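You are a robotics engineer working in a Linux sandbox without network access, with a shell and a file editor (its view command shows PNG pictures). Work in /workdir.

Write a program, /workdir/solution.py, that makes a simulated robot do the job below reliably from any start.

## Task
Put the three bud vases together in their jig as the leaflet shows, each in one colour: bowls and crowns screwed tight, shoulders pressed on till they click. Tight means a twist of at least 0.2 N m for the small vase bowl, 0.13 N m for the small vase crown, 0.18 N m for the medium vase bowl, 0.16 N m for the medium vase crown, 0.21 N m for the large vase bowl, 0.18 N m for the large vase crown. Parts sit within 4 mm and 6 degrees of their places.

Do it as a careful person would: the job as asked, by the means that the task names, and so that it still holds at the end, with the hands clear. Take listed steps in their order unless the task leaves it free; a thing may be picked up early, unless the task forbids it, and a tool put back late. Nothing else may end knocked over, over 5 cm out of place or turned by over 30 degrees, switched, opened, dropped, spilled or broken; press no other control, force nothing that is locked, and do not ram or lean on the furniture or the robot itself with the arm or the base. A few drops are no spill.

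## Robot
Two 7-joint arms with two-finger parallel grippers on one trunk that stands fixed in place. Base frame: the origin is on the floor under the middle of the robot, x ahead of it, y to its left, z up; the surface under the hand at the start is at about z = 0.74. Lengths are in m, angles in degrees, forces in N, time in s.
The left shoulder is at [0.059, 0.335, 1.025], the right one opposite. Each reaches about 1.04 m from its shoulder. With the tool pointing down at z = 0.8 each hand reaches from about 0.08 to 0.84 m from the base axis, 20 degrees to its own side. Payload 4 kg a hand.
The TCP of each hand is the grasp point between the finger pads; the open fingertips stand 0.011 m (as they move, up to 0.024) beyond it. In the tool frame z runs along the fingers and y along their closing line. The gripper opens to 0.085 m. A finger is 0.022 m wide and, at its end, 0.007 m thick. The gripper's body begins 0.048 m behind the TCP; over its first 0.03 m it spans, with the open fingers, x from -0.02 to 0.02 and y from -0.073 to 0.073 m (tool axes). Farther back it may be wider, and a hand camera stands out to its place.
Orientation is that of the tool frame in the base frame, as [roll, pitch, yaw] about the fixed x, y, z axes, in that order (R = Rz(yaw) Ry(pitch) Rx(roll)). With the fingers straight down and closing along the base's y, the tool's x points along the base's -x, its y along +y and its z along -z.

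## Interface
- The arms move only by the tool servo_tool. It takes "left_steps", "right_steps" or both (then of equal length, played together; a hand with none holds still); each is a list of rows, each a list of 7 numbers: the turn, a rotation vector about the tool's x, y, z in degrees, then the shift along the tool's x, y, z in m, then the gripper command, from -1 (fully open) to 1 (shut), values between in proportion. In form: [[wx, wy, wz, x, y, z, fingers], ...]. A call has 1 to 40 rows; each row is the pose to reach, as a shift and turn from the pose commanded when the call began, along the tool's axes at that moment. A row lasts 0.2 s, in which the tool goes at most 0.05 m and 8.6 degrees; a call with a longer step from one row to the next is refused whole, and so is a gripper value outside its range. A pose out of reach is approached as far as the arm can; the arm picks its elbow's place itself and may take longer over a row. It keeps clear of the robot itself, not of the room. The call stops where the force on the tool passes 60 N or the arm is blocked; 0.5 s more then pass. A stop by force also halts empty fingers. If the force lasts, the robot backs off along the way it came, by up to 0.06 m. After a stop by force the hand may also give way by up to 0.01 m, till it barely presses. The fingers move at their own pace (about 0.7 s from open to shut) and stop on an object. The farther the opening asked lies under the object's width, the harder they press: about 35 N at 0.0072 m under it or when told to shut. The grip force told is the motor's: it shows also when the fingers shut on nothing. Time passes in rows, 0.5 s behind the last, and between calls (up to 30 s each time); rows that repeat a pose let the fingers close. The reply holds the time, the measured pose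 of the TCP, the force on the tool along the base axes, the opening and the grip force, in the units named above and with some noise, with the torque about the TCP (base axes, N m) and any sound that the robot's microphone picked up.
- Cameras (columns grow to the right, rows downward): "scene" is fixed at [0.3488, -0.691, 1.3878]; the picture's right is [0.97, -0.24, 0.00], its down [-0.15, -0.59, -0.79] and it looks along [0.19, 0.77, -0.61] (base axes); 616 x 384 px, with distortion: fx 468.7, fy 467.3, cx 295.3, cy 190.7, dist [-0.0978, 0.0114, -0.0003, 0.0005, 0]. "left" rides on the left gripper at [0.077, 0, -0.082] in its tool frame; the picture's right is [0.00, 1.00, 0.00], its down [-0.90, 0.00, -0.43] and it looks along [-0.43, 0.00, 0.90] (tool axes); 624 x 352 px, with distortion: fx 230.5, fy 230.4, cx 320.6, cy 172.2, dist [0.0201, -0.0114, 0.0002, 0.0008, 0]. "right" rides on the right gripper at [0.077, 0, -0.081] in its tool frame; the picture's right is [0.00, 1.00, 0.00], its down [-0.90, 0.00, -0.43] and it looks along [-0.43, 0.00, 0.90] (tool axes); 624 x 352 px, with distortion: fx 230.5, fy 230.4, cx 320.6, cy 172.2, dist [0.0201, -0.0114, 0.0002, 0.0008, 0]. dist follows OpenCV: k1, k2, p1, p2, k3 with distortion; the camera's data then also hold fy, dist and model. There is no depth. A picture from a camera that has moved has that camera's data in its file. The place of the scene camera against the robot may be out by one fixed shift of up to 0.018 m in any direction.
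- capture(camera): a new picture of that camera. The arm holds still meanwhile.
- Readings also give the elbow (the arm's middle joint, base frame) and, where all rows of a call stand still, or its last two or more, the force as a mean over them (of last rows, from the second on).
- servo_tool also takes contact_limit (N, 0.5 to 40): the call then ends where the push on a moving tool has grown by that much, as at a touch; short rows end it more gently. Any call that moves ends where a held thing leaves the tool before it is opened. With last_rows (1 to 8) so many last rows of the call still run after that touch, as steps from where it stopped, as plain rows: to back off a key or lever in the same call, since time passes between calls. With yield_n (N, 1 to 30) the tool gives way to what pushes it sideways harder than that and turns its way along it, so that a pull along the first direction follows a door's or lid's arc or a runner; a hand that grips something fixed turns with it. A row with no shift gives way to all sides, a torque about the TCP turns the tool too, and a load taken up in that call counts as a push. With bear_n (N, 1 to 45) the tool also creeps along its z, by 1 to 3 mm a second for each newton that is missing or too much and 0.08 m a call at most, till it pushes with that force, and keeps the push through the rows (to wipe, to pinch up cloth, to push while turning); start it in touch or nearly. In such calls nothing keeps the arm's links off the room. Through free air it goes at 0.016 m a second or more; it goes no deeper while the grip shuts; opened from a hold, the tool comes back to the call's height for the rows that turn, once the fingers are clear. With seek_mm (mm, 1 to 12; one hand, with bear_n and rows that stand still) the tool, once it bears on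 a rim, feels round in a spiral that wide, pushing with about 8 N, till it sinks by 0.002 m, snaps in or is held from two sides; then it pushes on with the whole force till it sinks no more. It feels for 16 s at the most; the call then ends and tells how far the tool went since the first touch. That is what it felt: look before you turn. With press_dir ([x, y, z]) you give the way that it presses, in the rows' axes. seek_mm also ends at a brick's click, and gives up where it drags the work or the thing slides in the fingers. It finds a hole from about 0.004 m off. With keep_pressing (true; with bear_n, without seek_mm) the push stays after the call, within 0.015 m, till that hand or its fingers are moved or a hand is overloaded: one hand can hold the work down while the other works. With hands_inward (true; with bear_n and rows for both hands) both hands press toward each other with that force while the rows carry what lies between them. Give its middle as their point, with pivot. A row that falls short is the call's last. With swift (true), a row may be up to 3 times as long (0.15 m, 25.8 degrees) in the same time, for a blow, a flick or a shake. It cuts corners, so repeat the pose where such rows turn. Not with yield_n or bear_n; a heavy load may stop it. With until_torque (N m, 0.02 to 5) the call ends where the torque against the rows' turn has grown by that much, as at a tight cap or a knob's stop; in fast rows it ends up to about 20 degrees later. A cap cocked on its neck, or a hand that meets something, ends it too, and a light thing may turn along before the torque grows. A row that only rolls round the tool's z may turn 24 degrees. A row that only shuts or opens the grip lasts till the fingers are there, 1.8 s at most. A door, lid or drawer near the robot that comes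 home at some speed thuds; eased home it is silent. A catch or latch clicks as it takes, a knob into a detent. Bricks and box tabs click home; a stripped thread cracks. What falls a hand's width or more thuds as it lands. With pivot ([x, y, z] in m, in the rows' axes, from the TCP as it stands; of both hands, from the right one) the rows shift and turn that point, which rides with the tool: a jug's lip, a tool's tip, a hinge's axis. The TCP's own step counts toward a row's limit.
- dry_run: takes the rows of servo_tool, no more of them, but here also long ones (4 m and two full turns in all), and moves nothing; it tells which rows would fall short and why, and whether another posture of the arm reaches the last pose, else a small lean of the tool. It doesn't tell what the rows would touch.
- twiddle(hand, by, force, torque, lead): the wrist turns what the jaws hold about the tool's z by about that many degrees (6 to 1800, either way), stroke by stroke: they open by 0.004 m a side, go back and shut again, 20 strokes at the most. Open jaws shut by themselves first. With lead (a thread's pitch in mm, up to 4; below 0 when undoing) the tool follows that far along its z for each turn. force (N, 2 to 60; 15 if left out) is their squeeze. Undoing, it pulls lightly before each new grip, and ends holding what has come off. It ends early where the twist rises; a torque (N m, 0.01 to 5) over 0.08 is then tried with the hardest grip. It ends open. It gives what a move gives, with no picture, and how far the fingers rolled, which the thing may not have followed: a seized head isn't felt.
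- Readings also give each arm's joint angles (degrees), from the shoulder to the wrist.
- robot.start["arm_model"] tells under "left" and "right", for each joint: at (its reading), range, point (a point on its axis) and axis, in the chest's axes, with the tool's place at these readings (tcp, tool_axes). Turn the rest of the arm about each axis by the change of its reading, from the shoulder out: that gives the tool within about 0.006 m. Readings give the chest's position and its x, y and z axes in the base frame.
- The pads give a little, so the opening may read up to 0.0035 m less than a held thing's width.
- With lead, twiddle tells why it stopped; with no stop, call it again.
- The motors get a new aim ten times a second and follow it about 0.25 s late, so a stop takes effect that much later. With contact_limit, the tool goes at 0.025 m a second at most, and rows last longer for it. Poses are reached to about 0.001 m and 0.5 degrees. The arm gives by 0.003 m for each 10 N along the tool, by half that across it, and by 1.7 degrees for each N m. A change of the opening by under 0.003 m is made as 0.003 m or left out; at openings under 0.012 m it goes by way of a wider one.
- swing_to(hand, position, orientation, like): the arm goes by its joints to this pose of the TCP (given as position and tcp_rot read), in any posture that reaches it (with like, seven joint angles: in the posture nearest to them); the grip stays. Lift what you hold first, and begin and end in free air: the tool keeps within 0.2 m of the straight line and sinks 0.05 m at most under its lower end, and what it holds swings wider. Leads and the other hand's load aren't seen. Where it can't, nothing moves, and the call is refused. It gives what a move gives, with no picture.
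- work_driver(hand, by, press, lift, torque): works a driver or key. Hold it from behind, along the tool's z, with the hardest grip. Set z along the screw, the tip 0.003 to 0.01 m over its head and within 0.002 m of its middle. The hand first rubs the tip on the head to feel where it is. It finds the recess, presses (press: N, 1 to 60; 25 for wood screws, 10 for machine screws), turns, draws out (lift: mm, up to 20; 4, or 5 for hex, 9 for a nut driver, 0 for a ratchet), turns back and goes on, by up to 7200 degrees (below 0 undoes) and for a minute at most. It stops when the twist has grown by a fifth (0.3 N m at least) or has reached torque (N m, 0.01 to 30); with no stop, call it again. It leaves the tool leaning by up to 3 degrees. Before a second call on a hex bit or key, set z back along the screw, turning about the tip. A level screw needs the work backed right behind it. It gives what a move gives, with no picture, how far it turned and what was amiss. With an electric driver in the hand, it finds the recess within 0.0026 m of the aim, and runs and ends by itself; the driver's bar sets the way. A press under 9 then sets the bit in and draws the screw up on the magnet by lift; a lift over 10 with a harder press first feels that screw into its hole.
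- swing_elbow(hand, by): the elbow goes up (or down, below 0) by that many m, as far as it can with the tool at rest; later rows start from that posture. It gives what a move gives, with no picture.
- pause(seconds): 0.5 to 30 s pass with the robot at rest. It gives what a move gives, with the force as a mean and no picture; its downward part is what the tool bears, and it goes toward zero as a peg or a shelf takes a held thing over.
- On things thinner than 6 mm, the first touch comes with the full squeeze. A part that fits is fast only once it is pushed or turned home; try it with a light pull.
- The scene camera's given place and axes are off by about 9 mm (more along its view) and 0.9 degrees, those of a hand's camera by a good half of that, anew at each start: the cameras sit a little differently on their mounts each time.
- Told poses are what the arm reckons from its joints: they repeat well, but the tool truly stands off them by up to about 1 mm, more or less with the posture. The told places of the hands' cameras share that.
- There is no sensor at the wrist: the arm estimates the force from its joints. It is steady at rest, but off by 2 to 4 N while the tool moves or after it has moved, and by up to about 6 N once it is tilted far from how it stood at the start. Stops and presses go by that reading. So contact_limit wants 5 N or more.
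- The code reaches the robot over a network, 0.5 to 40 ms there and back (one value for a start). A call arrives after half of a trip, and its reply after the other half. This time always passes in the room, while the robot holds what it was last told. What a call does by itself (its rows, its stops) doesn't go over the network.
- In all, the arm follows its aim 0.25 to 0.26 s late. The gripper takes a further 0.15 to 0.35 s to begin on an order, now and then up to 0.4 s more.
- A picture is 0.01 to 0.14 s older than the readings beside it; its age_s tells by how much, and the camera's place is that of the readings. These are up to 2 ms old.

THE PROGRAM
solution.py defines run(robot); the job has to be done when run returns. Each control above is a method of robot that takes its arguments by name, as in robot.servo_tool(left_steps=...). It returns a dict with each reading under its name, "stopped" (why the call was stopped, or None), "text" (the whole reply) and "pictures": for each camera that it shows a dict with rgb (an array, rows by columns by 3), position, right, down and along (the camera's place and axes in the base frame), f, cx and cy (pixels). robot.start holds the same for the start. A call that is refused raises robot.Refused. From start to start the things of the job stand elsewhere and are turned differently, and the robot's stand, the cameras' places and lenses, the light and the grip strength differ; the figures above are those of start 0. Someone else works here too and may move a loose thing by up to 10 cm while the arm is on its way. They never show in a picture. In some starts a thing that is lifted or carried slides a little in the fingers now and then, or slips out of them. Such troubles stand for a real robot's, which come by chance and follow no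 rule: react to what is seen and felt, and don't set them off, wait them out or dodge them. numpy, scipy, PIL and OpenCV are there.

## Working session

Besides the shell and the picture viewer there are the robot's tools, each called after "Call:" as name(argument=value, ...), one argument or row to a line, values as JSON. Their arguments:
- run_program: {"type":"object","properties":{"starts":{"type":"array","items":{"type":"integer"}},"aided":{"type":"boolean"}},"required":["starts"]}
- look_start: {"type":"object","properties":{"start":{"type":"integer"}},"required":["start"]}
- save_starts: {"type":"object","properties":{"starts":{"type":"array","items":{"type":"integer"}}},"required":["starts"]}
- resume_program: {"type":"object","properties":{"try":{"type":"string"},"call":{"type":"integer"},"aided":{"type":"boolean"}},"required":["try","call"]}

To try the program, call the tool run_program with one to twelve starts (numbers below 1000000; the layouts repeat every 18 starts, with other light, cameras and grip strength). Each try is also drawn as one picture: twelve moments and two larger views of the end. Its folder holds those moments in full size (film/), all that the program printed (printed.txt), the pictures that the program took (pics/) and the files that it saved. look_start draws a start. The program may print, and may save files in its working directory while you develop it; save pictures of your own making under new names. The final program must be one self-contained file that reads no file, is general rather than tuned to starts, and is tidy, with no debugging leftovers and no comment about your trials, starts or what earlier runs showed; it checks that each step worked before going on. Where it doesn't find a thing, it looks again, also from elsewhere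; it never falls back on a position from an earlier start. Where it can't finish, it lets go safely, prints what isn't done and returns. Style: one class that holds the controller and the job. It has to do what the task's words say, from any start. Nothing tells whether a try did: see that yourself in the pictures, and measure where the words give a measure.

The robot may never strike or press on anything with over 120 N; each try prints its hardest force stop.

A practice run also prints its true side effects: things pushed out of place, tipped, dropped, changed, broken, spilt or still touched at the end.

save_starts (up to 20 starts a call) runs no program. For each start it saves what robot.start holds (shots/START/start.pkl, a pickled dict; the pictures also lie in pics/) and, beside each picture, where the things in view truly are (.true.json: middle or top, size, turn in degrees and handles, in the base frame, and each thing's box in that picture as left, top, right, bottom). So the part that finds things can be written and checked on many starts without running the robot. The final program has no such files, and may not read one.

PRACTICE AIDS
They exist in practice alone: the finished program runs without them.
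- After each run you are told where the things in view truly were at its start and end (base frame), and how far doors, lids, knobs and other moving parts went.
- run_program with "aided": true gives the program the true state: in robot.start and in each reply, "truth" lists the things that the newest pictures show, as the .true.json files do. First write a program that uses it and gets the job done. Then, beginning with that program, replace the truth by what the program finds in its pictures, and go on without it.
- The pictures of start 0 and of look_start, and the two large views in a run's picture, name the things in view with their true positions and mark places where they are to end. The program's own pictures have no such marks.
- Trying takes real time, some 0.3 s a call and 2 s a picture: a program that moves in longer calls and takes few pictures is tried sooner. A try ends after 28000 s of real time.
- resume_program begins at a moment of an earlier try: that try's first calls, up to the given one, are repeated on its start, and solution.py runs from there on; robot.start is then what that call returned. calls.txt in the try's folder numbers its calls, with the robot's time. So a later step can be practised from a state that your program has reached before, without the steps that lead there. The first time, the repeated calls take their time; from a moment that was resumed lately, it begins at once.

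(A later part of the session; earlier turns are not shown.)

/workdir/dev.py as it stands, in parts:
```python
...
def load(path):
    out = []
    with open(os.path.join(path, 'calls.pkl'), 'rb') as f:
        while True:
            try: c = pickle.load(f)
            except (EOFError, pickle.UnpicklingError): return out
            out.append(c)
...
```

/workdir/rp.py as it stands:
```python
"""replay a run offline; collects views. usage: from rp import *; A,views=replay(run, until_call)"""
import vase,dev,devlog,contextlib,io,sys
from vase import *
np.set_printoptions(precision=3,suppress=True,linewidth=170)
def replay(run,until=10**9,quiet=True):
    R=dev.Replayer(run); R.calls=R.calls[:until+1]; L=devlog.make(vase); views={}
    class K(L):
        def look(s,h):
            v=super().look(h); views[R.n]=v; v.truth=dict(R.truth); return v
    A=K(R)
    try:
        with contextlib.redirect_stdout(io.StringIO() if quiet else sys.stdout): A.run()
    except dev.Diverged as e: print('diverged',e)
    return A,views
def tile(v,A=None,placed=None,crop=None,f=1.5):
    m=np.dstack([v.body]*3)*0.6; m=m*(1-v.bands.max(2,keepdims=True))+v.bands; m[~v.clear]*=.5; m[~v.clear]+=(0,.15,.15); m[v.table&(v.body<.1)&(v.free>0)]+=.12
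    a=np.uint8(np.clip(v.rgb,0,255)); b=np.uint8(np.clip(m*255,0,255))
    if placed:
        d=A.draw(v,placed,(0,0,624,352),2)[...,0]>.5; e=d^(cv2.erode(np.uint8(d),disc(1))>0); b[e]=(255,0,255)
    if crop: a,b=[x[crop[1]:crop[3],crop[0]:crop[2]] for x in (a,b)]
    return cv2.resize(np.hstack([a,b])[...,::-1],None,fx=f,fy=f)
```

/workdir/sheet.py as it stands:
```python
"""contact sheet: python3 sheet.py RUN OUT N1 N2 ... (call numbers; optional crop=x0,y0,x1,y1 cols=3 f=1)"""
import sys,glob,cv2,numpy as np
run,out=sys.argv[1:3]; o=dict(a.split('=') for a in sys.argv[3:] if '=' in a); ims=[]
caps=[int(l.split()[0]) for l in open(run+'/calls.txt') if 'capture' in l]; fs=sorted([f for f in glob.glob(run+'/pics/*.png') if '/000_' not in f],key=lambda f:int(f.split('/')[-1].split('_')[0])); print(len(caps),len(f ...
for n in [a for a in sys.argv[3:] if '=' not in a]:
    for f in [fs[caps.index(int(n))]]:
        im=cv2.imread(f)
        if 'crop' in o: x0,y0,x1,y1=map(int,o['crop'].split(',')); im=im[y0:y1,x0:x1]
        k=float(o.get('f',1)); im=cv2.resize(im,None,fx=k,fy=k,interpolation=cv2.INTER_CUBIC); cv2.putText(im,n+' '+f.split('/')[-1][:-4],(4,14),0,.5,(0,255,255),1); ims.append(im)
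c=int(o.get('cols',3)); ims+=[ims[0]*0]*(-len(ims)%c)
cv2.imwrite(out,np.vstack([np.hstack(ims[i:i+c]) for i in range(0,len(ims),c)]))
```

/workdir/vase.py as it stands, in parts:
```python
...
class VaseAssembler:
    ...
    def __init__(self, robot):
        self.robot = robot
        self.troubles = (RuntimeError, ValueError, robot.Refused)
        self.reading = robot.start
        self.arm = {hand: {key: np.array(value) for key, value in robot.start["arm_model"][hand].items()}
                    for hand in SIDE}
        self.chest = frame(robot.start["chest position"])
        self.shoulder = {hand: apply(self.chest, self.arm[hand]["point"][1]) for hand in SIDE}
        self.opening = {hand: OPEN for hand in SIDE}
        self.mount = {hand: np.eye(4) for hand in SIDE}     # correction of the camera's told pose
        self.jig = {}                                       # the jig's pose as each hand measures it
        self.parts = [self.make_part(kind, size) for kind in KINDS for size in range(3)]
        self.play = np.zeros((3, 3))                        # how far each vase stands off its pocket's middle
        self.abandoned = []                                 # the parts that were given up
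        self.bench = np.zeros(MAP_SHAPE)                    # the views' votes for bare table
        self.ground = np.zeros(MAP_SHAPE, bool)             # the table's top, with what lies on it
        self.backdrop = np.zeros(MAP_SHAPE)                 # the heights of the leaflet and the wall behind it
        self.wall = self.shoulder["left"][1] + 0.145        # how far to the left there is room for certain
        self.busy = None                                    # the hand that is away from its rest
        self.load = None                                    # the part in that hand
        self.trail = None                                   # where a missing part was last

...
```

```bash
cd /workdir && cut -c1-260 runs/024_start110/log.txt
```

```text
  47.2 #27    square_up left [-36.0, 12.0, -41.0, 98.0, 8.0, 74.0, -7.0] [-14.0, 9.0, -15.0, 98.0, 2.0, 73.0, -1.0] []
  82.9 #49    seated large foot False [-0.09, 1.0]
  82.9 #49 recognise 22 views 29s missing [] moved []
  82.9 #49    jig [0.5627, -0.0195] [0.5621, -0.02] wall 0.572 tilted []
  82.9 #49 PICK small foot left [0.518, 0.34, 0.8] yaw 1 roll -0 pitch 0->0 w 0.005 to seat
 105.9 #51    square_up right [-73.0, -0.0, -40.0, 108.0, -0.0, 72.0, 32.0] [-72.0, -0.0, -40.0, 108.0, -0.0, 72.0, 32.0] []
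 108.7 #53    confirm 0.87 [-0.6, 0.1] err[-0.3, 0.9, -0.6] tilt 0 dyaw -1.4 w 0.0295
 112.2 #56    confirm 0.90 [0.2, -0.1] err[-0.2, 0.8, -0.6] tilt 0 dyaw -0.2 w 0.0295
 117.8 #62    confirm 0.88 [-0.1, -0.1] err[-0.2, 0.7, -0.6] tilt 0 dyaw -0.0 w 0.0047
 128.8 #69    servo {'contact_limit': 6} gap 10.4 F [0.4, 0.8, 1.4] ['stopped in row 4  touch']
 145.9 #70    servo {'bear_n': 10, 'seek_mm': 3} gap 8.9 F [-2.1, -0.3, 9.1] ['the left tool went since the first touch: [0.0003, 0.001, -0.0015]']
setback: the small vase foot does not go into its place
 147.7 #71    servo {} z 0.8255 F [0.7, 0.2, -0.7] ['stopped in row 6 : the held thing left the tool']
setback: the small vase foot slipped out of the fingers
 163.6 #78    seated small foot False [-0.03, -1673.49]
 163.6 #78    seated small foot False [-0.03, -1673.49]
 163.6 #78 recognise 3 views 7s missing ['small foot'] moved []
 185.8 #84    seated small foot False [-0.05, -2212.84]
 185.8 #84    seated small foot False [-0.05, -2212.84]
 185.8 #84 recognise 3 views 8s missing [] moved []
 185.8 #84    found small foot [0.564, 0.085, 0.775] tilt 107 err[0.4, -0.5, 0.6] tilt 107 dyaw -21.0
 210.4 #90    seated small foot False [-0.02, -2940.15]
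 210.4 #90    seated small foot False [-0.02, -2940.15]
 210.4 #90 recognise 3 views 5s missing [] moved []
 210.4 #90    found small foot [0.564, 0.085, 0.775] tilt 108 err[0.7, -0.5, 0.6] tilt 107 dyaw -23.1
 210.4 #90 PICK small foot left [0.516, 0.114, 0.778] yaw 149 roll -0 pitch -35->60 w 0.005 to [0.49, 0.21]
 219.9 #92    confirm 0.51 [0.0, 0.0] err[0.7, -0.5, 0.6] tilt 107 dyaw -23.1 w 0.0512
 224.4 #95    confirm 0.74 [43.5, -25.7] err[44.2, -26.1, 0.6] tilt 107 dyaw -21.1 w 0.0512
 243.6 #102    seated small foot False [-0.09, -3151.52]
 243.6 #102    seated small foot False [-0.09, -3151.52]
 243.6 #102 recognise 3 views 6s missing [] moved []
 243.6 #102    found small foot [0.564, 0.085, 0.774] tilt 107 err[0.4, -0.4, 0.3] tilt 107 dyaw -1.7
 243.6 #102 PICK small foot left [0.516, 0.114, 0.778] yaw 149 roll -0 pitch -35->60 w 0.005 to [0.49, 0.21]
 254.1 #104    confirm 0.48 [0.0, 0.0] err[0.4, -0.4, 0.3] tilt 107 dyaw -1.7 w 0.0520
 258.6 #107    confirm 0.71 [42.3, -25.1] err[42.7, -25.5, 0.3] tilt 107 dyaw -1.2 w 0.0520
 277.8 #114    seated small foot False [-0.11, -3162.12]
 277.8 #114    seated small foot False [-0.11, -3162.12]
 277.8 #114 recognise 3 views 6s missing [] moved []
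 277.8 #114    found small foot [0.564, 0.085, 0.773] tilt 106 err[0.3, -0.2, -0.2] tilt 107 dyaw -21.5
 277.8 #114 PICK small foot left [0.516, 0.114, 0.778] yaw 149 roll -0 pitch -35->60 w 0.005 to [0.49, 0.21]
 288.0 #116    confirm 0.49 [0.0, 0.0] err[0.3, -0.2, -0.2] tilt 107 dyaw -21.5 w 0.0512
 292.5 #119    confirm 0.65 [37.2, -23.5] err[37.5, -23.7, -0.2] tilt 107 dyaw -24.0 w 0.0512
 311.8 #126    seated small foot False [-0.08, -3110.69]
 311.8 #126    seated small foot False [-0.08, -3110.69]
 311.8 #126 recognise 3 views 6s missing [] moved []
 311.8 #126    found small foot [0.564, 0.085, 0.774] tilt 107 err[0.4, -0.7, -0.3] tilt 107 dyaw -1.4
 311.8 #126 PICK small foot left [0.526, 0.107, 0.781] yaw -31 roll -0 pitch 0->0 w 0.005 to [0.5, 0.2]
 323.1 #128    confirm 0.60 [0.0, 0.0] err[0.4, -0.7, -0.3] tilt 107 dyaw -1.4 w 0.0600
 327.3 #131    confirm 0.67 [-0.6, 0.6] err[-0.1, -0.1, -0.3] tilt 107 dyaw -0.1 w 0.0600
 333.4 #137    confirm 0.67 [-10.6, -5.1] err[-10.8, -5.2, -0.3] tilt 107 dyaw -24.4 w 0.0047
 349.6 #143    seated small foot False [-0.06, 1.0]
 349.6 #143    seated small foot False [-0.06, 1.0]
 349.6 #143 recognise 1 views 0s missing ['small foot'] moved []
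 378.5 #163    seated small foot False [-0.09, 1.0]
 378.5 #163 recognise 9 views 13s missing [] moved []
 378.5 #163    found small foot [0.203, -0.536, 0.762] tilt 83 err[-292.0, -726.6, 13.1] tilt 114 dyaw -20.4
 394.2 #165 recognise 1 views 0s missing ['small foot'] moved []
 394.2 #165    plan_moving small foot True 33.8s
 394.2 #165 PICK small foot right [0.214, -0.484, 0.779] yaw 88 roll 30 pitch -29->53 w 0.005 to [0.49, -0.49]
 430.1 #167    confirm 0.26 [0.0, 0.0] err[-292.0, -726.6, 13.1] tilt 114 dyaw -20.4 w 0.0573
 435.5 #170    confirm 0.26 [0.0, 0.0] err[-292.0, -726.6, 13.1] tilt 114 dyaw -20.4 w 0.0573
setback: the small vase foot is not between the fingers
 459.7 #180 recognise 3 views 17s missing ['small foot'] moved []
 492.5 #186 recognise 3 views 31s missing [] moved []
 492.5 #186    found small foot [0.373, -0.714, 0.879] tilt 121 err[-141.8, -915.5, 112.1] tilt 114 dyaw 14.8
 538.9 #192    seated small foot False [-0.21, -6.88]
 538.9 #192    seated small foot False [-0.21, -6.88]
 538.9 #192 recognise 3 views 22s missing ['small foot'] moved []
 538.9 #192 PICK small foot right [0.345, -0.686, 0.871] yaw -45 roll -0 pitch 0->0 w 0.005 to [0.43, -0.47]
 566.5 #194    confirm 0.27 [0.0, 0.0] err[-141.8, -915.5, 112.1] tilt 114 dyaw 14.8 w 0.0625
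 571.0 #197    confirm 0.52 [0.0, 0.0] err[-141.8, -915.5, 112.1] tilt 114 dyaw 14.8 w 0.0625
setback: the small vase foot is not between the fingers
 592.5 #209 recognise 3 views 25s missing ['small foot'] moved []
 633.7 #216    seated small foot False [-0.07, -3.16]
 633.7 #216    seated small foot False [-0.07, -3.16]
 633.7 #216 recognise 3 views 0s missing ['small foot'] moved []
 654.1 #223    seated small foot False [-0.14, 1.0]
 654.1 #223    seated small foot False [-0.14, 1.0]
 654.1 #223 recognise 3 views 23s missing [] moved []
 654.1 #223    found small foot [0.387, -0.68, 0.799] tilt 128 err[-112.3, -876.6, 29.5] tilt 114 dyaw -28.3
 692.9 #229 recognise 3 views 26s missing ['small foot'] moved []
 692.9 #229 PICK small foot right [0.385, -0.64, 0.787] yaw -88 roll -0 pitch -0->0 w 0.005 to [0.44, -0.47]
 724.7 #231    confirm 0.00 [0.0, 0.0] err[-112.3, -876.6, 29.5] tilt 114 dyaw -28.3 w 0.0660
 729.2 #234    confirm 0.00 [0.0, 0.0] err[-112.3, -876.6, 29.5] tilt 114 dyaw -28.3 w 0.0660
setback: the small vase foot is not between the fingers
 749.5 #246    seated small foot False [-0.17, -7.4]
 749.5 #246    seated small foot False [-0.17, -7.4]
 749.5 #246 recognise 3 views 23s missing ['small foot'] moved []
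 788.3 #252 recognise 3 views 7s missing [] moved []
 788.3 #252    found small foot [0.284, -0.687, 0.872] tilt 132 err[-200.1, -890.2, 100.8] tilt 114 dyaw 29.5
 812.1 #258    seated small foot False [-0.19, -18.13]
 812.1 #258    seated small foot False [-0.19, -18.13]
 812.1 #258 recognise 3 views 6s missing [] moved []
 812.1 #258    found small foot [0.34, -0.704, 0.849] tilt 126 err[-145.9, -903.4, 80.0] tilt 114 dyaw 26.0
 812.1 #258 PICK small foot right [0.363, -0.669, 0.838] yaw -123 roll -0 pitch 0->0 w 0.005 to [0.44, -0.47]
 824.9 #260    confirm 0.80 [-16.2, -1.1] err[-162.0, -904.5, 80.0] tilt 114 dyaw 11.6 w 0.0600
 836.1 #266    seated small foot False [-0.2, -9.1]
 836.1 #266    seated small foot False [-0.2, -9.1]
 836.1 #266 recognise 3 views 5s missing [] moved []
 836.1 #266    found small foot [0.556, -0.666, 0.77] tilt 120 err[66.0, -861.9, 2.9] tilt 114 dyaw 7.9
 836.1 #266 PICK small foot right [0.553, -0.649, 0.777] yaw -94 roll 26 pitch 59->-35 w 0.043 to [0.58, -0.47]
 849.0 #268    confirm LOST -0.13170931046597012
setback: the small vase foot is not where it was
 864.7 #274    seated small foot False [-0.14, -10.61]
 864.7 #274    seated small foot False [-0.14, -10.61]
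 864.7 #274 recognise 3 views 22s missing ['small foot'] moved []
 899.7 #280    seated small foot False [-0.14, -15.17]
 899.7 #280    seated small foot False [-0.14, -15.17]
 899.7 #280 recognise 3 views 18s missing ['small foot'] moved []
 934.6 #286 recognise 3 views 24s missing [] moved []
 934.6 #286    found small foot [0.325, -0.652, 0.793] tilt 161 err[-166.7, -864.1, 13.7] tilt 114 dyaw -27.2
 974.3 #292 recognise 3 views 29s missing [] moved []
 974.3 #292    found small foot [0.483, -0.664, 0.77] tilt 120 err[-9.2, -858.7, 2.9] tilt 114 dyaw 14.0
 974.3 #292 PICK small foot right [0.486, -0.653, 0.775] yaw 76 roll -0 pitch -35->60 w 0.05 to [0.46, -0.49]
1005.3 #294    confirm 0.00 [0.0, 0.0] err[-9.2, -858.7, 2.9] tilt 114 dyaw 14.0 w 0.0660
1010.0 #297    confirm 0.00 [0.0, 0.0] err[-9.2, -858.7, 2.9] tilt 114 dyaw 14.0 w 0.0660
setback: the small vase foot is not between the fingers
1034.8 #309    seated small foot False [-0.17, -29.29]
1034.8 #309    seated small foot False [-0.17, -29.29]
1034.8 #309 recognise 3 views 23s missing [] moved []
1034.8 #309    found small foot [0.589, -0.666, 0.776] tilt 128 err[101.8, -865.2, 5.9] tilt 114 dyaw 21.7
stopped: DEV cut off
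1034.8 #309 END real 1514s cpu 423s elbow-wall 0.127 {'servo_tool': (185, 891), 'capture': (121, 175), 'swing_to': (3, 9)}
```

```bash
cd /workdir && cut -c1-260 runs/024_start107/log.txt
```

```text
  79.9 #48 recognise 22 views 31s missing [] moved []
  79.9 #48    jig [0.5116, -0.0688] [0.5123, -0.069] wall 0.524 tilted []
  79.9 #48 PICK small foot left [0.406, 0.278, 0.8] yaw -9 roll -0 pitch 0->0 w 0.005 to seat
 105.7 #50    square_up right [-112.0, 13.0, -93.0, 107.0, 13.0, 73.0, 16.0] [-68.0, -0.0, -36.0, 108.0, -0.0, 72.0, 32.0] []
 108.5 #52    confirm 0.87 [-0.2, -0.9] err[-1.2, 1.0, -0.6] tilt 0 dyaw 0.1 w 0.0301
 112.0 #55    confirm 0.90 [-0.1, -0.0] err[-1.3, 0.9, -0.6] tilt 0 dyaw -1.0 w 0.0301
 117.8 #61    confirm 0.89 [0.0, -0.3] err[-1.2, 0.7, -0.6] tilt 0 dyaw -0.3 w 0.0048
 130.7 #68    servo {'contact_limit': 6} gap -0.4 F [-0.7, -0.4, 4.4] ['stopped in row 9  touch']
joined the small vase foot
 133.6 #70 PICK medium foot left [0.635, 0.313, 0.805] yaw -2 roll -0 pitch 0->0 w 0.006 to seat
 137.0 #72    confirm 0.88 [0.2, -0.5] err[-0.8, 1.2, -0.6] tilt 0 dyaw 0.8 w 0.0301
 140.8 #75    confirm 0.90 [-0.1, -0.1] err[-1.0, 1.1, -0.6] tilt 0 dyaw 0.7 w 0.0301
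 146.6 #81    confirm 0.87 [-0.1, -0.4] err[-1.1, 0.6, -0.6] tilt 0 dyaw -1.1 w 0.0056
 153.1 #82    DROP medium foot row 26 of 28 rel [-0.066, 0.001, 0.032] []
setback: the medium vase foot was dropped (test)
 170.4 #89    seated medium foot False [-0.18, -24.39]
 170.4 #89    seated medium foot False [-0.18, -24.39]
 170.4 #89 recognise 3 views 7s missing [] moved []
 170.4 #89    found medium foot [0.445, -0.067, 0.748] tilt 20 err[0.3, 0.7, -0.9] tilt 21 dyaw -20.0
 192.1 #95    seated medium foot False [-0.18, -110.1]
 192.1 #95 recognise 3 views 3s missing [] moved []
 192.1 #95    found medium foot [0.445, -0.068, 0.749] tilt 20 err[0.3, 0.7, -0.4] tilt 21 dyaw -3.7
 192.1 #95 PICK medium foot right [0.427, -0.068, 0.811] yaw 1 roll -0 pitch 0->-20 w 0.006 to [0.37, -0.07]
 201.0 #97    confirm 0.86 [-0.4, -0.0] err[-0.1, 0.7, -0.4] tilt 21 dyaw -4.3 w 0.0301
 204.3 #100    confirm 0.86 [0.2, -0.0] err[0.1, 0.7, -0.4] tilt 21 dyaw -4.2 w 0.0301
 210.1 #106    confirm 0.87 [-0.3, -0.1] err[-0.2, 0.6, -0.4] tilt 21 dyaw -4.7 w 0.0056
 216.0 #108    servo {'contact_limit': 6} z 0.8029 F [-1.7, -0.2, 0.9] ['stopped in row 13  touch']
 217.6 #109 PICK medium foot right [0.369, -0.068, 0.805] yaw 41 roll -0 pitch 0->0 w 0.006 to seat
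 219.6 #111    confirm 0.86 [1.0, 0.9] err[0.2, 0.8, -0.6] tilt 0 dyaw -0.4 w 0.0301
 223.3 #114    confirm 0.92 [0.2, -0.0] err[0.4, 0.8, -0.6] tilt 0 dyaw -0.0 w 0.0301
 228.9 #120    confirm 0.91 [-0.0, -0.3] err[0.4, 0.4, -0.6] tilt 0 dyaw 0.5 w 0.0056
 237.6 #125    servo {'contact_limit': 6} gap -0.1 F [-2.5, 0.6, 0.7] ['stopped in row 8  touch']
joined the medium vase foot
 243.6 #128    square_up right [6.0, 48.0, -44.0, 85.0, 36.0, 63.0, -62.0] [32.0, 40.0, 4.0, 86.0, -3.0, 56.0, -32.0] []
 243.6 #128 PICK large foot left [0.457, 0.182, 0.81] yaw -21 roll -0 pitch 0->0 w 0.008 to seat
 251.6 #130    square_up right [-11.0, -2.0, 19.0, 110.0, 1.0, 72.0, 31.0] [-28.0, -2.0, 3.0, 109.0, 0.0, 72.0, 31.0] []
 254.3 #132    confirm 0.83 [-0.2, -0.6] err[-1.5, 0.8, -0.2] tilt 0 dyaw 1.1 w 0.0301
 258.1 #135    confirm 0.85 [-0.3, -0.1] err[-1.7, 0.7, -0.2] tilt 0 dyaw 2.1 w 0.0301
 263.9 #141    confirm 0.82 [-0.4, -0.7] err[-1.1, 1.0, -0.2] tilt 0 dyaw 1.1 w 0.0077
 267.2 #142    DROP large foot row 12 of 21 rel [-0.106, 0.037, 0.032] []
setback: the large vase foot was dropped (test)
 281.0 #148 recognise 3 views 1s missing [] moved []
 281.0 #148    found large foot [0.395, 0.013, 0.74] tilt 0 err[-1.0, 0.4, -0.2] tilt 0 dyaw 0.4
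 281.0 #148 PICK large foot left [0.395, 0.013, 0.81] yaw -44 roll -0 pitch 0->0 w 0.008 to seat
 286.3 #150    confirm 0.83 [-0.4, 0.4] err[-1.4, 0.9, -0.2] tilt 0 dyaw 0.1 w 0.0296
 289.7 #153    confirm 0.87 [-0.1, -0.2] err[-1.5, 0.7, -0.2] tilt 0 dyaw 0.1 w 0.0296
 295.5 #159    confirm 0.85 [-0.4, -0.3] err[-0.9, 1.3, -0.2] tilt 0 dyaw 0.0 w 0.0077
 304.4 #163    servo {'contact_limit': 6} gap -0.4 F [0.0, -1.1, 3.9] ['stopped in row 9  touch']
joined the large vase foot
 307.5 #165 PICK small stem left [0.588, 0.132, 0.767] yaw -1 roll -0 pitch 0->0 w 0.02 to seat
 311.0 #167    confirm 0.80 [-0.8, -0.8] err[-1.0, 0.5, -0.4] tilt 0 w 0.0360
 316.3 #170    confirm 0.80 [-0.0, 0.4] err[-1.0, 0.8, -0.4] tilt 0 w 0.0360
 319.1 #173    confirm 0.85 [0.1, 0.4] err[-0.9, 0.3, -0.4] tilt 0 w 0.0200
 324.4 #177    measure 0.80 [0.0, 0.1] err[-0.5, 1.3, -0.6] tilt 0 dyaw 0.1 | held err[-1.0, 1.2, -0.2] tilt 0
 329.9 #179    servo {'contact_limit': 6} gap -0.0 F [1.0, -1.2, 2.1] ['stopped in row 19  touch']
joined the small vase stem
 332.8 #181 PICK medium stem right [0.707, -0.08, 0.769] yaw 22 roll -0 pitch 0->0 w 0.02 to seat
 341.6 #184    confirm 0.77 [0.3, -0.7] err[0.4, 0.7, 0.4] tilt 0 w 0.0360
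 346.8 #187    confirm 0.86 [0.4, 0.4] err[0.8, 1.1, 0.4] tilt 0 w 0.0360
 352.5 #193    confirm 0.86 [0.1, -0.5] err[0.9, 0.7, 0.4] tilt 0 w 0.0208
 358.6 #197    measure 0.85 [-0.4, 0.2] err[-0.0, 1.2, -0.6] tilt 0 dyaw 0.1 | held err[0.0, 0.5, 0.3] tilt 0
 367.1 #202    servo {'contact_limit': 6} gap 0.1 F [-1.2, -1.8, -0.7] ['stopped in row 20  touch']
joined the medium vase stem
 370.0 #204 PICK large stem right [0.738, -0.038, 0.77] yaw 14 roll -0 pitch 15->15 w 0.021 to [0.64, -0.13]
 372.9 #206    confirm 0.87 [-1.0, -0.6] err[-0.9, 0.9, 0.0] tilt 0 w 0.0365
 378.1 #209    confirm 0.85 [0.8, 0.3] err[-0.1, 1.2, 0.0] tilt 0 w 0.0365
 383.7 #215    confirm 0.87 [-0.2, -0.1] err[-0.3, 1.1, 0.0] tilt 0 w 0.0224
 391.6 #218 PICK large stem right [0.64, -0.128, 0.771] yaw 20 roll -0 pitch 0->0 w 0.021 to seat
 394.6 #221    confirm 0.74 [-1.5, -1.0] err[-1.8, 0.8, 0.0] tilt 0 w 0.0371
 399.7 #224    confirm 0.85 [2.5, 0.6] err[0.7, 1.3, 0.0] tilt 0 w 0.0371
 405.5 #230    confirm 0.85 [-0.1, -0.2] err[0.6, 1.1, 0.0] tilt 0 w 0.0227
 409.2 #231    DROP large stem row 14 of 17 rel [-0.065, -0.099, 0.094] []
setback: the large vase stem was dropped (test)
 421.8 #237    seated large stem False [0.65, 0.7]
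 421.8 #237    seated large stem False [0.65, 0.7]
 421.8 #237 recognise 3 views 2s missing ['large stem'] moved []
 440.1 #243    seated large stem False [0.66, 0.71]
 440.1 #243    seated large stem False [0.66, 0.71]
 440.1 #243 recognise 3 views 2s missing ['large stem'] moved []
 466.5 #258    square_up left [-20.0, 11.0, -32.0, 98.0, 6.0, 74.0, -13.0] [-2.0, 9.0, -10.0, 98.0, 2.0, 73.0, -8.0] []
 481.8 #270    seated large stem False [0.59, 0.65]
 481.8 #270    seated large stem False [0.59, 0.65]
 481.8 #270 recognise 12 views 12s missing ['large stem'] moved []
 506.7 #276    seated large stem False [0.67, 0.72]
 506.7 #276    seated large stem False [0.67, 0.72]
 506.7 #276 recognise 3 views 2s missing ['large stem'] moved []
 518.2 #280 recognise 2 views 8s missing ['large stem'] moved []
 538.7 #286 recognise 3 views 12s missing ['large stem'] moved []
 559.2 #288    square_up right [-104.0, 28.0, -102.0, 107.0, 28.0, 81.0, -5.0] [-54.0, -0.0, -22.0, 108.0, 0.0, 73.0, 31.0] []
 591.6 #313    seated large stem False [0.65, 0.7]
 591.6 #313    seated large stem False [0.65, 0.7]
 591.6 #313 recognise 12 views 12s missing ['large stem'] moved []
 615.5 #319 recognise 3 views 13s missing ['large stem'] moved []
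 641.4 #325    seated large stem False [0.67, 0.72]
 641.4 #325    seated large stem False [0.67, 0.72]
 641.4 #325 recognise 3 views 2s missing ['large stem'] moved []
 663.7 #332    seated large stem False [0.54, 0.56]
 663.7 #332    seated large stem False [0.54, 0.56]
 663.7 #332 recognise 3 views 12s missing ['large stem'] moved []
setback: the large vase stem is not found
 690.9 #338    seated large stem False [0.66, 0.7]
 690.9 #338    seated large stem False [0.66, 0.7]
 690.9 #338 recognise 3 views 2s missing ['large stem'] moved []
 709.6 #344    seated large stem False [0.66, 0.71]
 709.6 #344    seated large stem False [0.66, 0.71]
 709.6 #344 recognise 3 views 2s missing ['large stem'] moved []
 719.6 #346    square_up right [-75.0, 1.0, -43.0, 108.0, 0.0, 72.0, 31.0] [-75.0, 0.0, -43.0, 108.0, 0.0, 72.0, 31.0] []
 739.3 #360    square_up left [-33.0, 13.0, -47.0, 98.0, 10.0, 74.0, -16.0] [-1.0, 8.0, -8.0, 98.0, 1.0, 73.0, -7.0] []
 754.6 #372    seated large stem False [0.59, 0.64]
 754.6 #372    seated large stem False [0.59, 0.64]
 754.6 #372 recognise 12 views 11s missing ['large stem'] moved []
 779.0 #378    seated large stem False [0.68, 0.73]
 779.0 #378    seated large stem False [0.68, 0.73]
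 779.0 #378 recognise 3 views 2s missing ['large stem'] moved []
 789.9 #380 recognise 1 views 0s missing ['large stem'] moved []
 792.7 #382 recognise 1 views 0s missing ['large stem'] moved []
stopped: DEV too many sweeps
 792.7 #382 END real 1125s cpu 141s elbow-wall 0.133 {'servo_tool': (240, 761), 'capture': (135, 189), 'swing_to': (7, 20)}
```

```bash
cd /workdir && sed -n 56,80p runs/024_start110/calls.txt | cut -c1-200; ls runs/024_start110; python3 calls.py 2>&1 | head -5; cat calls.py; cat dev.py
```

```text
56 112.2 s capture
57 113.4 s servo_tool
58 114.3 s servo_tool
59 115.2 s servo_tool
60 116.1 s servo_tool
61 117.8 s servo_tool
62 117.9 s capture
63 121.9 s servo_tool
64 123.6 s servo_tool
65 124.7 s servo_tool
66 125.6 s servo_tool
67 126.5 s servo_tool
68 127.5 s servo_tool
69 128.8 s servo_tool
70 145.9 s servo_tool
71 147.7 s servo_tool
72 149.6 s servo_tool
73 154.8 s servo_tool
74 154.8 s capture
75 159.2 s servo_tool
76 159.2 s capture
77 163.6 s servo_tool
78 163.6 s capture
79 177.0 s servo_tool
80 177.0 s capture
calls.pkl
calls.txt
film
film.png
log.txt
pics
printed.txt
solution.py
Traceback (most recent call last):
  File "/workdir/calls.py", line 3, in <module>
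    for i,(n,kw,r,dt) in enumerate(dev.load(sys.argv[1])):
                                            ~~~~~~~~^^^
IndexError: list index out of range
import dev,sys,numpy as np
a=int(sys.argv[2]) if len(sys.argv)>2 else 0; b=int(sys.argv[3]) if len(sys.argv)>3 else 99999
for i,(n,kw,r,dt) in enumerate(dev.load(sys.argv[1])):
    if not a<=i<=b or n=='start': continue
    if isinstance(r,str): print(i,n,r); continue
    if n=='capture': print(i,'capture',kw['camera']); continue
    h=kw.get('hand') or ('left' if 'left_steps' in kw else 'right')
    extra=[l[:150] for l in r['text'].split('\n') if not l.startswith(('left_','right_','chest','time_s','left joints','right joints'))]
    if n=='dry_run': print(i,n,h,extra); continue
    print(i,n[:7],h[0],len(kw.get(h+'_steps',[])),{k:v for k,v in kw.items() if 'steps' not in k and k!='hand'} or '',r['time_s'],r[h+'_position'],[round(x) for x in r[h+'_joint angles']],'ey',round(r[h+'_elbow'][1],2),'w',r[h+'_gripper_width'],'Fz',r[h+'_force'][2],extra or '')
"""Development helpers: record every call, and replay a recording offline."""
import pickle, time, traceback, numpy as np, cv2, glob, json, os
class Recorder:
    def __init__(s, robot):
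        s._r = robot; s.start = robot.start; s.Refused = robot.Refused; s.truth = {}; s.n = 0; s.twiddles = []
        s.f = open('calls.pkl', 'wb'); s._log('start', {}, robot.start, 0); s.spent = {}
    def _log(s, name, kw, rep, dt):
        d = rep
        if isinstance(rep, dict):
            d = dict(rep)
            d['pictures'] = {k: {**p, 'rgb': cv2.imencode('.png', p['rgb'])[1]} for k, p in rep.get('pictures', {}).items()}
            for t in rep.get('truth', []): s.truth[t['name']] = t
        pickle.dump((name, kw, d, dt), s.f); s.f.flush()
    def __getattr__(s, name):
        f = getattr(s._r, name)
        def g(**kw):
            t = time.time(); s.n += 1
            try: rep = f(**kw)
            except s.Refused as e:
                s._log(name, kw, 'REFUSED ' + str(e), 0); raise
            dt = time.time() - t; a = s.spent.setdefault(name, [0, 0]); a[0] += 1; a[1] += dt
            if name == 'twiddle': s.twiddles.append(rep)
            s._log(name, kw, rep, dt); return rep
        return g
def load(path):
    out = []
    with open(os.path.join(path, 'calls.pkl'), 'rb') as f:
        while True:
            try: c = pickle.load(f)
            except (EOFError, pickle.UnpicklingError): return out
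            out.append(c)
def unpack(rep):
    d = dict(rep); d['pictures'] = {k: {**p, 'rgb': cv2.imdecode(p['rgb'], 1)} for k, p in rep['pictures'].items()}; return d
class Diverged(BaseException): pass
class Replayer:
    class Refused(Exception): pass
        s.calls = load(path); s.n = 0; s.truth = {}; s.twiddles = []; s.spent = {}; s.start = s._get(s.calls[0][2])
    def _get(s, rep):
        for t in rep.get('truth', []): s.truth[t['name']] = t
        return unpack(rep)
    def __getattr__(s, name):
        def g(**kw):
            s.n += 1
            if s.n >= len(s.calls) or s.calls[s.n][0] != name: raise Diverged(f'{s.n} {name}')
            rep = s.calls[s.n][2]
            if isinstance(rep, str): raise s.Refused(rep)
            if name == 'twiddle': s.twiddles.append(rep)
            return s._get(rep)
        return g
```

```bash
cd /workdir && python3 sheet.py runs/024_start110 v/s1.png 53 56 62 74 76 78 92 95 128 131 137 143 cols=3 f=1
```

```text
121 121
```

View /workdir/v/s1.png

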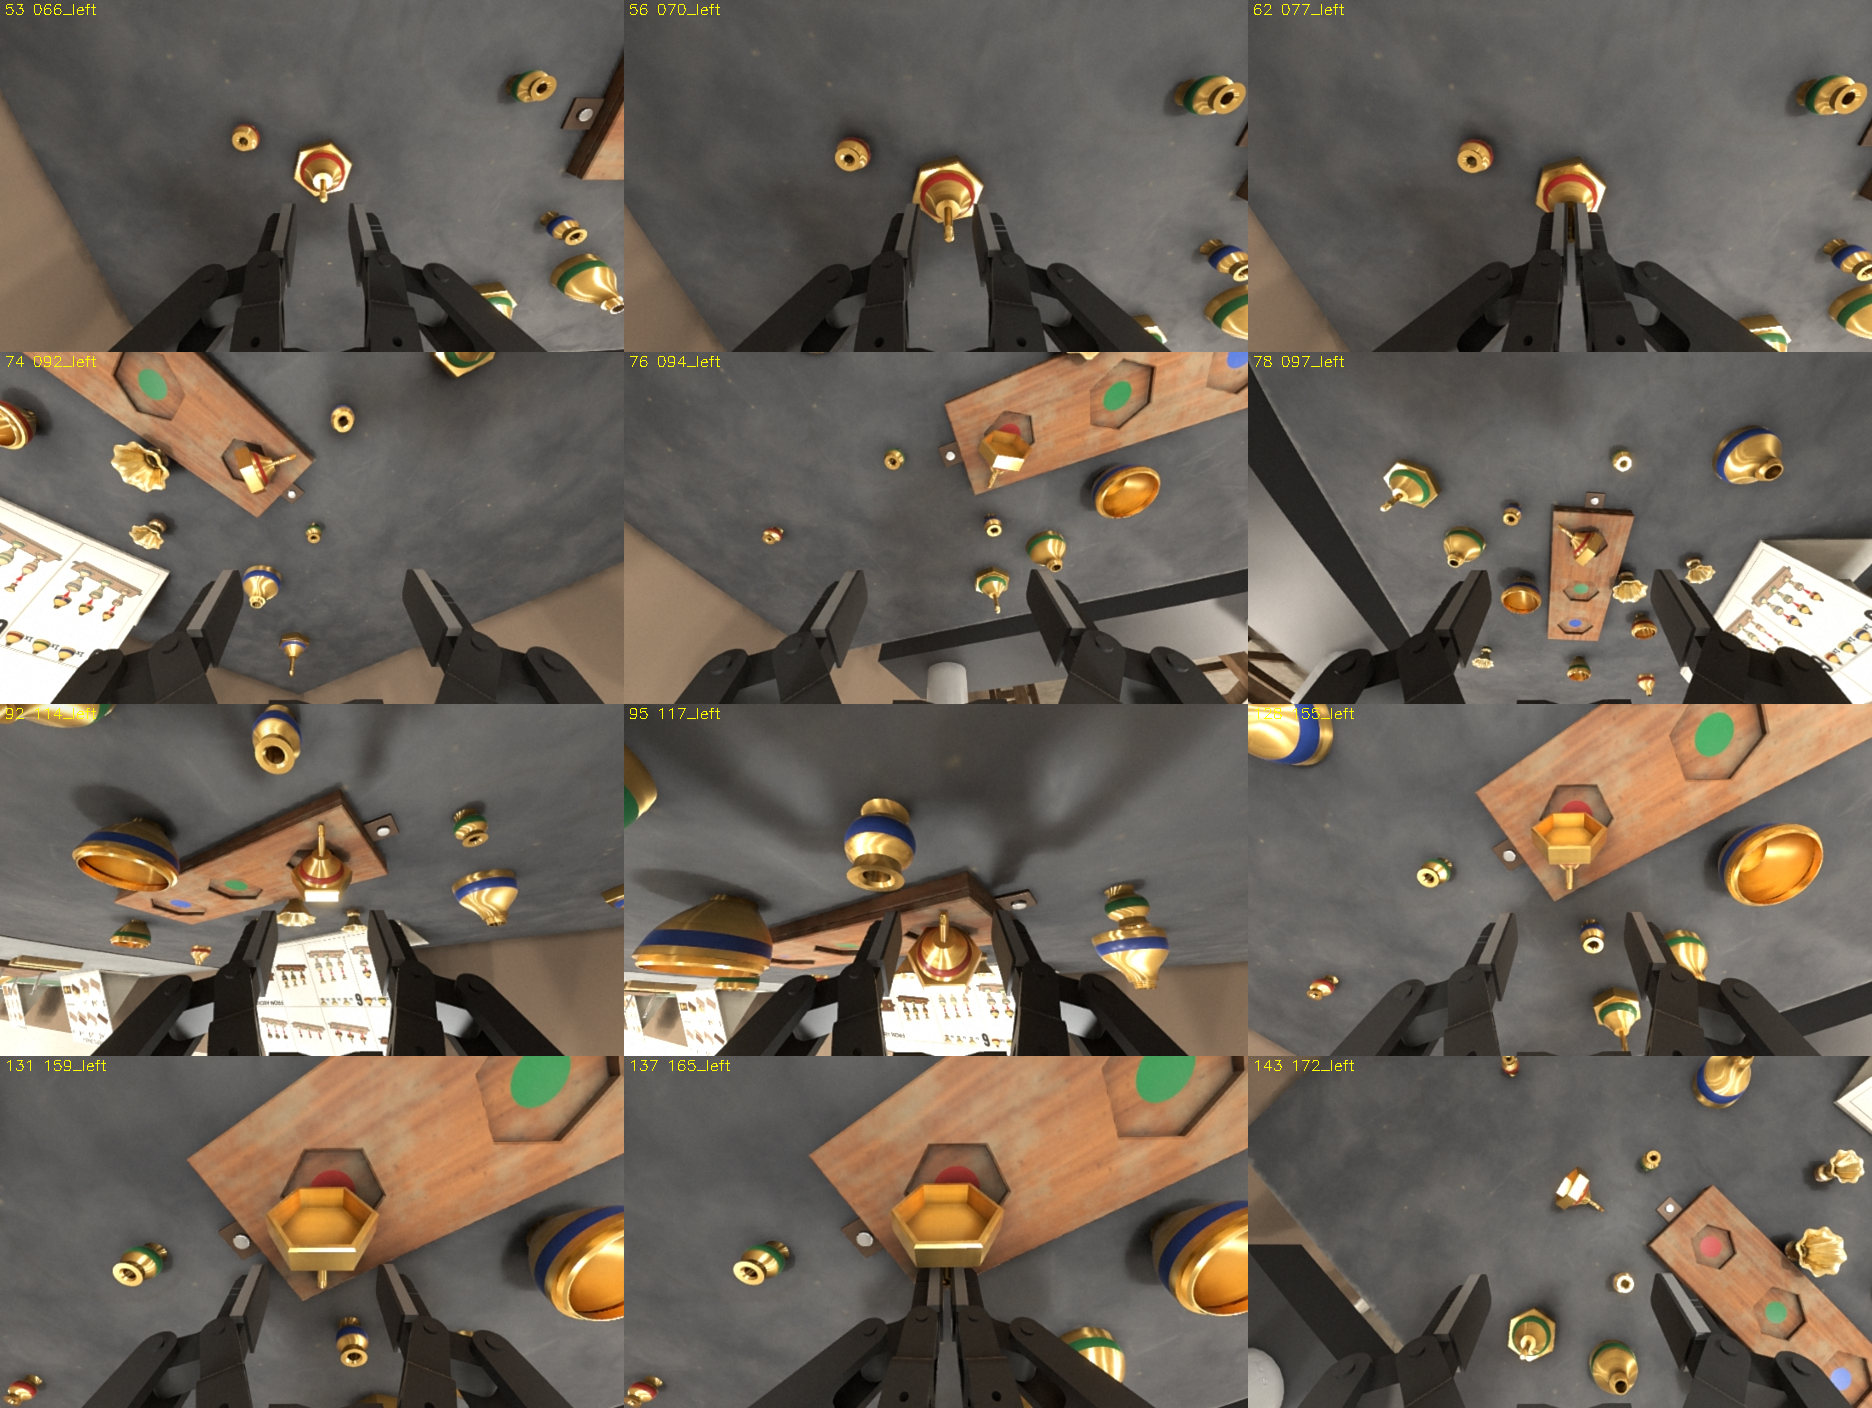

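```bash
cd /workdir && python3 calls.py runs/024_start110 60 73 | cut -c1-300; python3 - <<'E'
import dev
c=dev.load('runs/024_start110')
for i in range(60,78):
    r=c[i][2]
    if isinstance(r,dict):
        for t in r.get('truth',[]):
            if t['name']=='small vase foot': print(i,c[i][0],{k:v for k,v in t.items() if k not in('box','name')})
        if 'left_tcp_rot' in r: print(i,r['left_tcp_rot'],r['left_grasp_force'])
E
```

```text
60 servo_t l 2  116.1 [0.5184, 0.3397, 0.7993] [-8, 39, -10, 102, 9, 39, -8] ey 0.37 w 0.0295 Fz -0.4 
61 servo_t l 3  117.8 [0.5185, 0.3396, 0.7994] [-8, 39, -10, 102, 9, 39, -8] ey 0.37 w 0.0047 Fz -0.7 
62 capture left
63 servo_t l 17  121.9 [0.5, 0.0644, 0.8313] [28, 41, -6, 89, 5, 50, -49] ey 0.21 w 0.0047 Fz -1.4 
64 servo_t l 6  123.6 [0.5632, 0.0807, 0.8317] [23, 46, -5, 78, 4, 56, -44] ey 0.22 w 0.0047 Fz 0.5 
65 servo_t l 3  124.7 [0.5642, 0.0801, 0.8199] [24, 47, -5, 79, 5, 54, -44] ey 0.21 w 0.0047 Fz 1.4 
66 servo_t l 2  125.6 [0.5638, 0.0808, 0.8198] [23, 47, -5, 79, 4, 54, -44] ey 0.21 w 0.0047 Fz 2.9 
67 servo_t l 2  126.5 [0.5636, 0.0809, 0.8198] [23, 47, -5, 79, 4, 54, -44] ey 0.21 w 0.0047 Fz 2.4 
68 servo_t l 2  127.5 [0.5635, 0.0804, 0.8198] [24, 47, -5, 78, 5, 55, -44] ey 0.21 w 0.0047 Fz 3.5 
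69 servo_t l 9 {'contact_limit': 6} 128.8 [0.5634, 0.0806, 0.8198] [24, 47, -5, 78, 5, 55, -44] ey 0.21 w 0.0047 Fz 1.4 ["stopped in row 4 (left hand): the force on the tool changed by as much as was asked; the commanded pose now lies on the row's line, as far along as th"]
70 servo_t l 4 {'bear_n': 10, 'seek_mm': 3} 145.9 [0.5639, 0.0815, 0.8183] [23, 47, -5, 79, 4, 54, -44] ey 0.21 w 0.0047 Fz 9.1 ['the left tool went since the first touch: [0.0003, 0.001, -0.0015]']
71 servo_t l 12  147.7 [0.5296, 0.1599, 0.8255] [14, 40, -9, 92, 8, 48, -25] ey 0.27 w 0.0 Fz -0.7 ['stopped in row 6 (left hand): the held thing left the tool; the commanded pose is now the measured one']
72 servo_t l 3  149.6 [0.5296, 0.1596, 0.8256] [14, 40, -9, 92, 8, 48, -25] ey 0.27 w 0.012 Fz -0.4 
73 servo_t l 23  154.8 [0.5086, 0.1391, 0.9226] [4, 35, -41, 92, 36, 64, 79] ey 0.32 w 0.0853 Fz 1.2 
60 servo_tool {'centre': [0.518, 0.339, 0.768], 'size': [0.043, 0.049, 0.055], 'yaw': -164.0, 'tilt': 0, 'foot_top_z': [0.74, 0.795]}
60 [179.9, 0.1, 0.9] 0.0
61 servo_tool {'centre': [0.518, 0.339, 0.768], 'size': [0.043, 0.049, 0.055], 'yaw': -164.0, 'tilt': 0, 'foot_top_z': [0.74, 0.795]}
61 [179.9, 0.1, 0.6] 27.8
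62 capture {'centre': [0.518, 0.339, 0.768], 'size': [0.043, 0.049, 0.055], 'yaw': -164.0, 'tilt': 0, 'foot_top_z': [0.74, 0.795]}
63 servo_tool {'centre': [0.499, 0.064, 0.8], 'size': [0.043, 0.049, 0.055], 'yaw': -150.0, 'tilt': 0, 'foot_top_z': [0.772, 0.827]}
63 [-180.0, 0.0, 14.5] 27.7
64 servo_tool {'centre': [0.562, 0.08, 0.8], 'size': [0.043, 0.049, 0.055], 'yaw': -150.0, 'tilt': 0, 'foot_top_z': [0.772, 0.827]}
64 [179.6, 0.2, 15.0] 28.2
65 servo_tool {'centre': [0.562, 0.079, 0.778], 'size': [0.043, 0.049, 0.055], 'yaw': -149.0, 'tilt': 0, 'foot_top_z': [0.75, 0.805]}
65 [-179.9, -0.1, 14.4] 28.3
66 servo_tool {'centre': [0.561, 0.08, 0.778], 'size': [0.043, 0.049, 0.055], 'yaw': -149.0, 'tilt': 0, 'foot_top_z': [0.75, 0.805]}
66 [179.8, 0.2, 14.8] 28.3
67 servo_tool {'centre': [0.561, 0.08, 0.778], 'size': [0.043, 0.049, 0.055], 'yaw': -149.0, 'tilt': 0, 'foot_top_z': [0.75, 0.805]}
67 [179.7, 0.1, 14.8] 28.0
68 servo_tool {'centre': [0.561, 0.08, 0.778], 'size': [0.043, 0.049, 0.055], 'yaw': -150.0, 'tilt': 0, 'foot_top_z': [0.75, 0.805]}
68 [-179.7, 0.1, 14.3] 27.7
69 servo_tool {'centre': [0.561, 0.08, 0.778], 'size': [0.043, 0.049, 0.055], 'yaw': -150.0, 'tilt': 0, 'foot_top_z': [0.75, 0.805]}
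69 [-179.7, 0.1, 14.3] 27.9
70 servo_tool {'centre': [0.562, 0.08, 0.778], 'size': [0.043, 0.049, 0.055], 'yaw': -149.0, 'tilt': 0, 'foot_top_z': [0.75, 0.805]}
70 [179.6, 0.3, 14.9] 27.4
71 servo_tool {'centre': [0.541, 0.099, 0.766], 'size': [0.043, 0.049, 0.055], 'yaw': -130.0, 'tilt': 107, 'foot_top_z': [0.727, 0.805]}
71 [-179.8, 0.2, -1.9] 25.5
72 servo_tool {'centre': [0.541, 0.099, 0.766], 'size': [0.043, 0.049, 0.055], 'yaw': -130.0, 'tilt': 107, 'foot_top_z': [0.727, 0.805]}
72 [-179.8, 0.2, -1.9] 0.2
73 servo_tool {'centre': [0.541, 0.099, 0.766], 'size': [0.043, 0.049, 0.055], 'yaw': -130.0, 'tilt': 107, 'foot_top_z': [0.727, 0.805]}
73 [-179.9, 10.1, -135.3] 0.2
74 capture {'centre': [0.541, 0.099, 0.766], 'size': [0.043, 0.049, 0.055], 'yaw': -130.0, 'tilt': 107, 'foot_top_z': [0.727, 0.805]}
75 servo_tool {'centre': [0.541, 0.099, 0.766], 'size': [0.043, 0.049, 0.055], 'yaw': -130.0, 'tilt': 107, 'foot_top_z': [0.727, 0.805]}
75 [-179.9, 10.0, -20.3] 0.1
76 capture {'centre': [0.541, 0.099, 0.766], 'size': [0.043, 0.049, 0.055], 'yaw': -130.0, 'tilt': 107, 'foot_top_z': [0.727, 0.805]}
77 servo_tool {'centre': [0.541, 0.099, 0.766], 'size': [0.043, 0.049, 0.055], 'yaw': -130.0, 'tilt': 107, 'foot_top_z': [0.727, 0.805]}
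77 [-179.7, 10.0, 94.5] 0.0
```

```bash
cd /workdir && cat > t21.py <<'E'
from rp import *
import pickle
A,views=replay('runs/024_start110',200)
print(sorted(views))
ims=[]
p=A.parts[0]
for n in (92,95,131,137,143):
    v=views[n]; ims.append(tile(v,f=1))
cv2.imwrite('v/s2.png',np.vstack(ims))
ims=[tile(views[n],f=.75) for n in sorted(views) if 143<n<=163]
ims+=[ims[0]*0]*(len(ims)%2)
cv2.imwrite('v/s3.png',np.vstack([np.hstack(ims[i:i+2]) for i in range(0,len(ims),2)]))
ims=[tile(views[n],f=.75) for n in sorted(views) if 163<n<=200]
ims+=[ims[0]*0]*(len(ims)%2)
cv2.imwrite('v/s4.png',np.vstack([np.hstack(ims[i:i+2]) for i in range(0,len(ims),2)]))
for v in views.values(): v.load=[]
pickle.dump((views,{k:v for k,v in vars(A).items() if k not in('robot','troubles','rng')}),open('v/r110.pkl','wb'))
E
time python3 t21.py
```

```text
diverged 201 servo_tool
[5, 7, 9, 11, 13, 15, 17, 19, 21, 23, 25, 29, 31, 33, 35, 37, 39, 41, 43, 45, 47, 49, 53, 56, 62, 74, 76, 78, 80, 82, 84, 86, 88, 90, 92, 95, 98, 100, 102, 104, 107, 110, 112, 114, 116, 119, 122, 124, 126, 128, 131, 137, 143, 145, 147, 149, 153, 155, 157, 159, 161, 163, 165, 167, 170, 176, 178, 180, 182, 184, 186, 188, 190, 192, 194, 197]
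real	3m49.678s
user	3m44.046s
sys	0m2.086s
```

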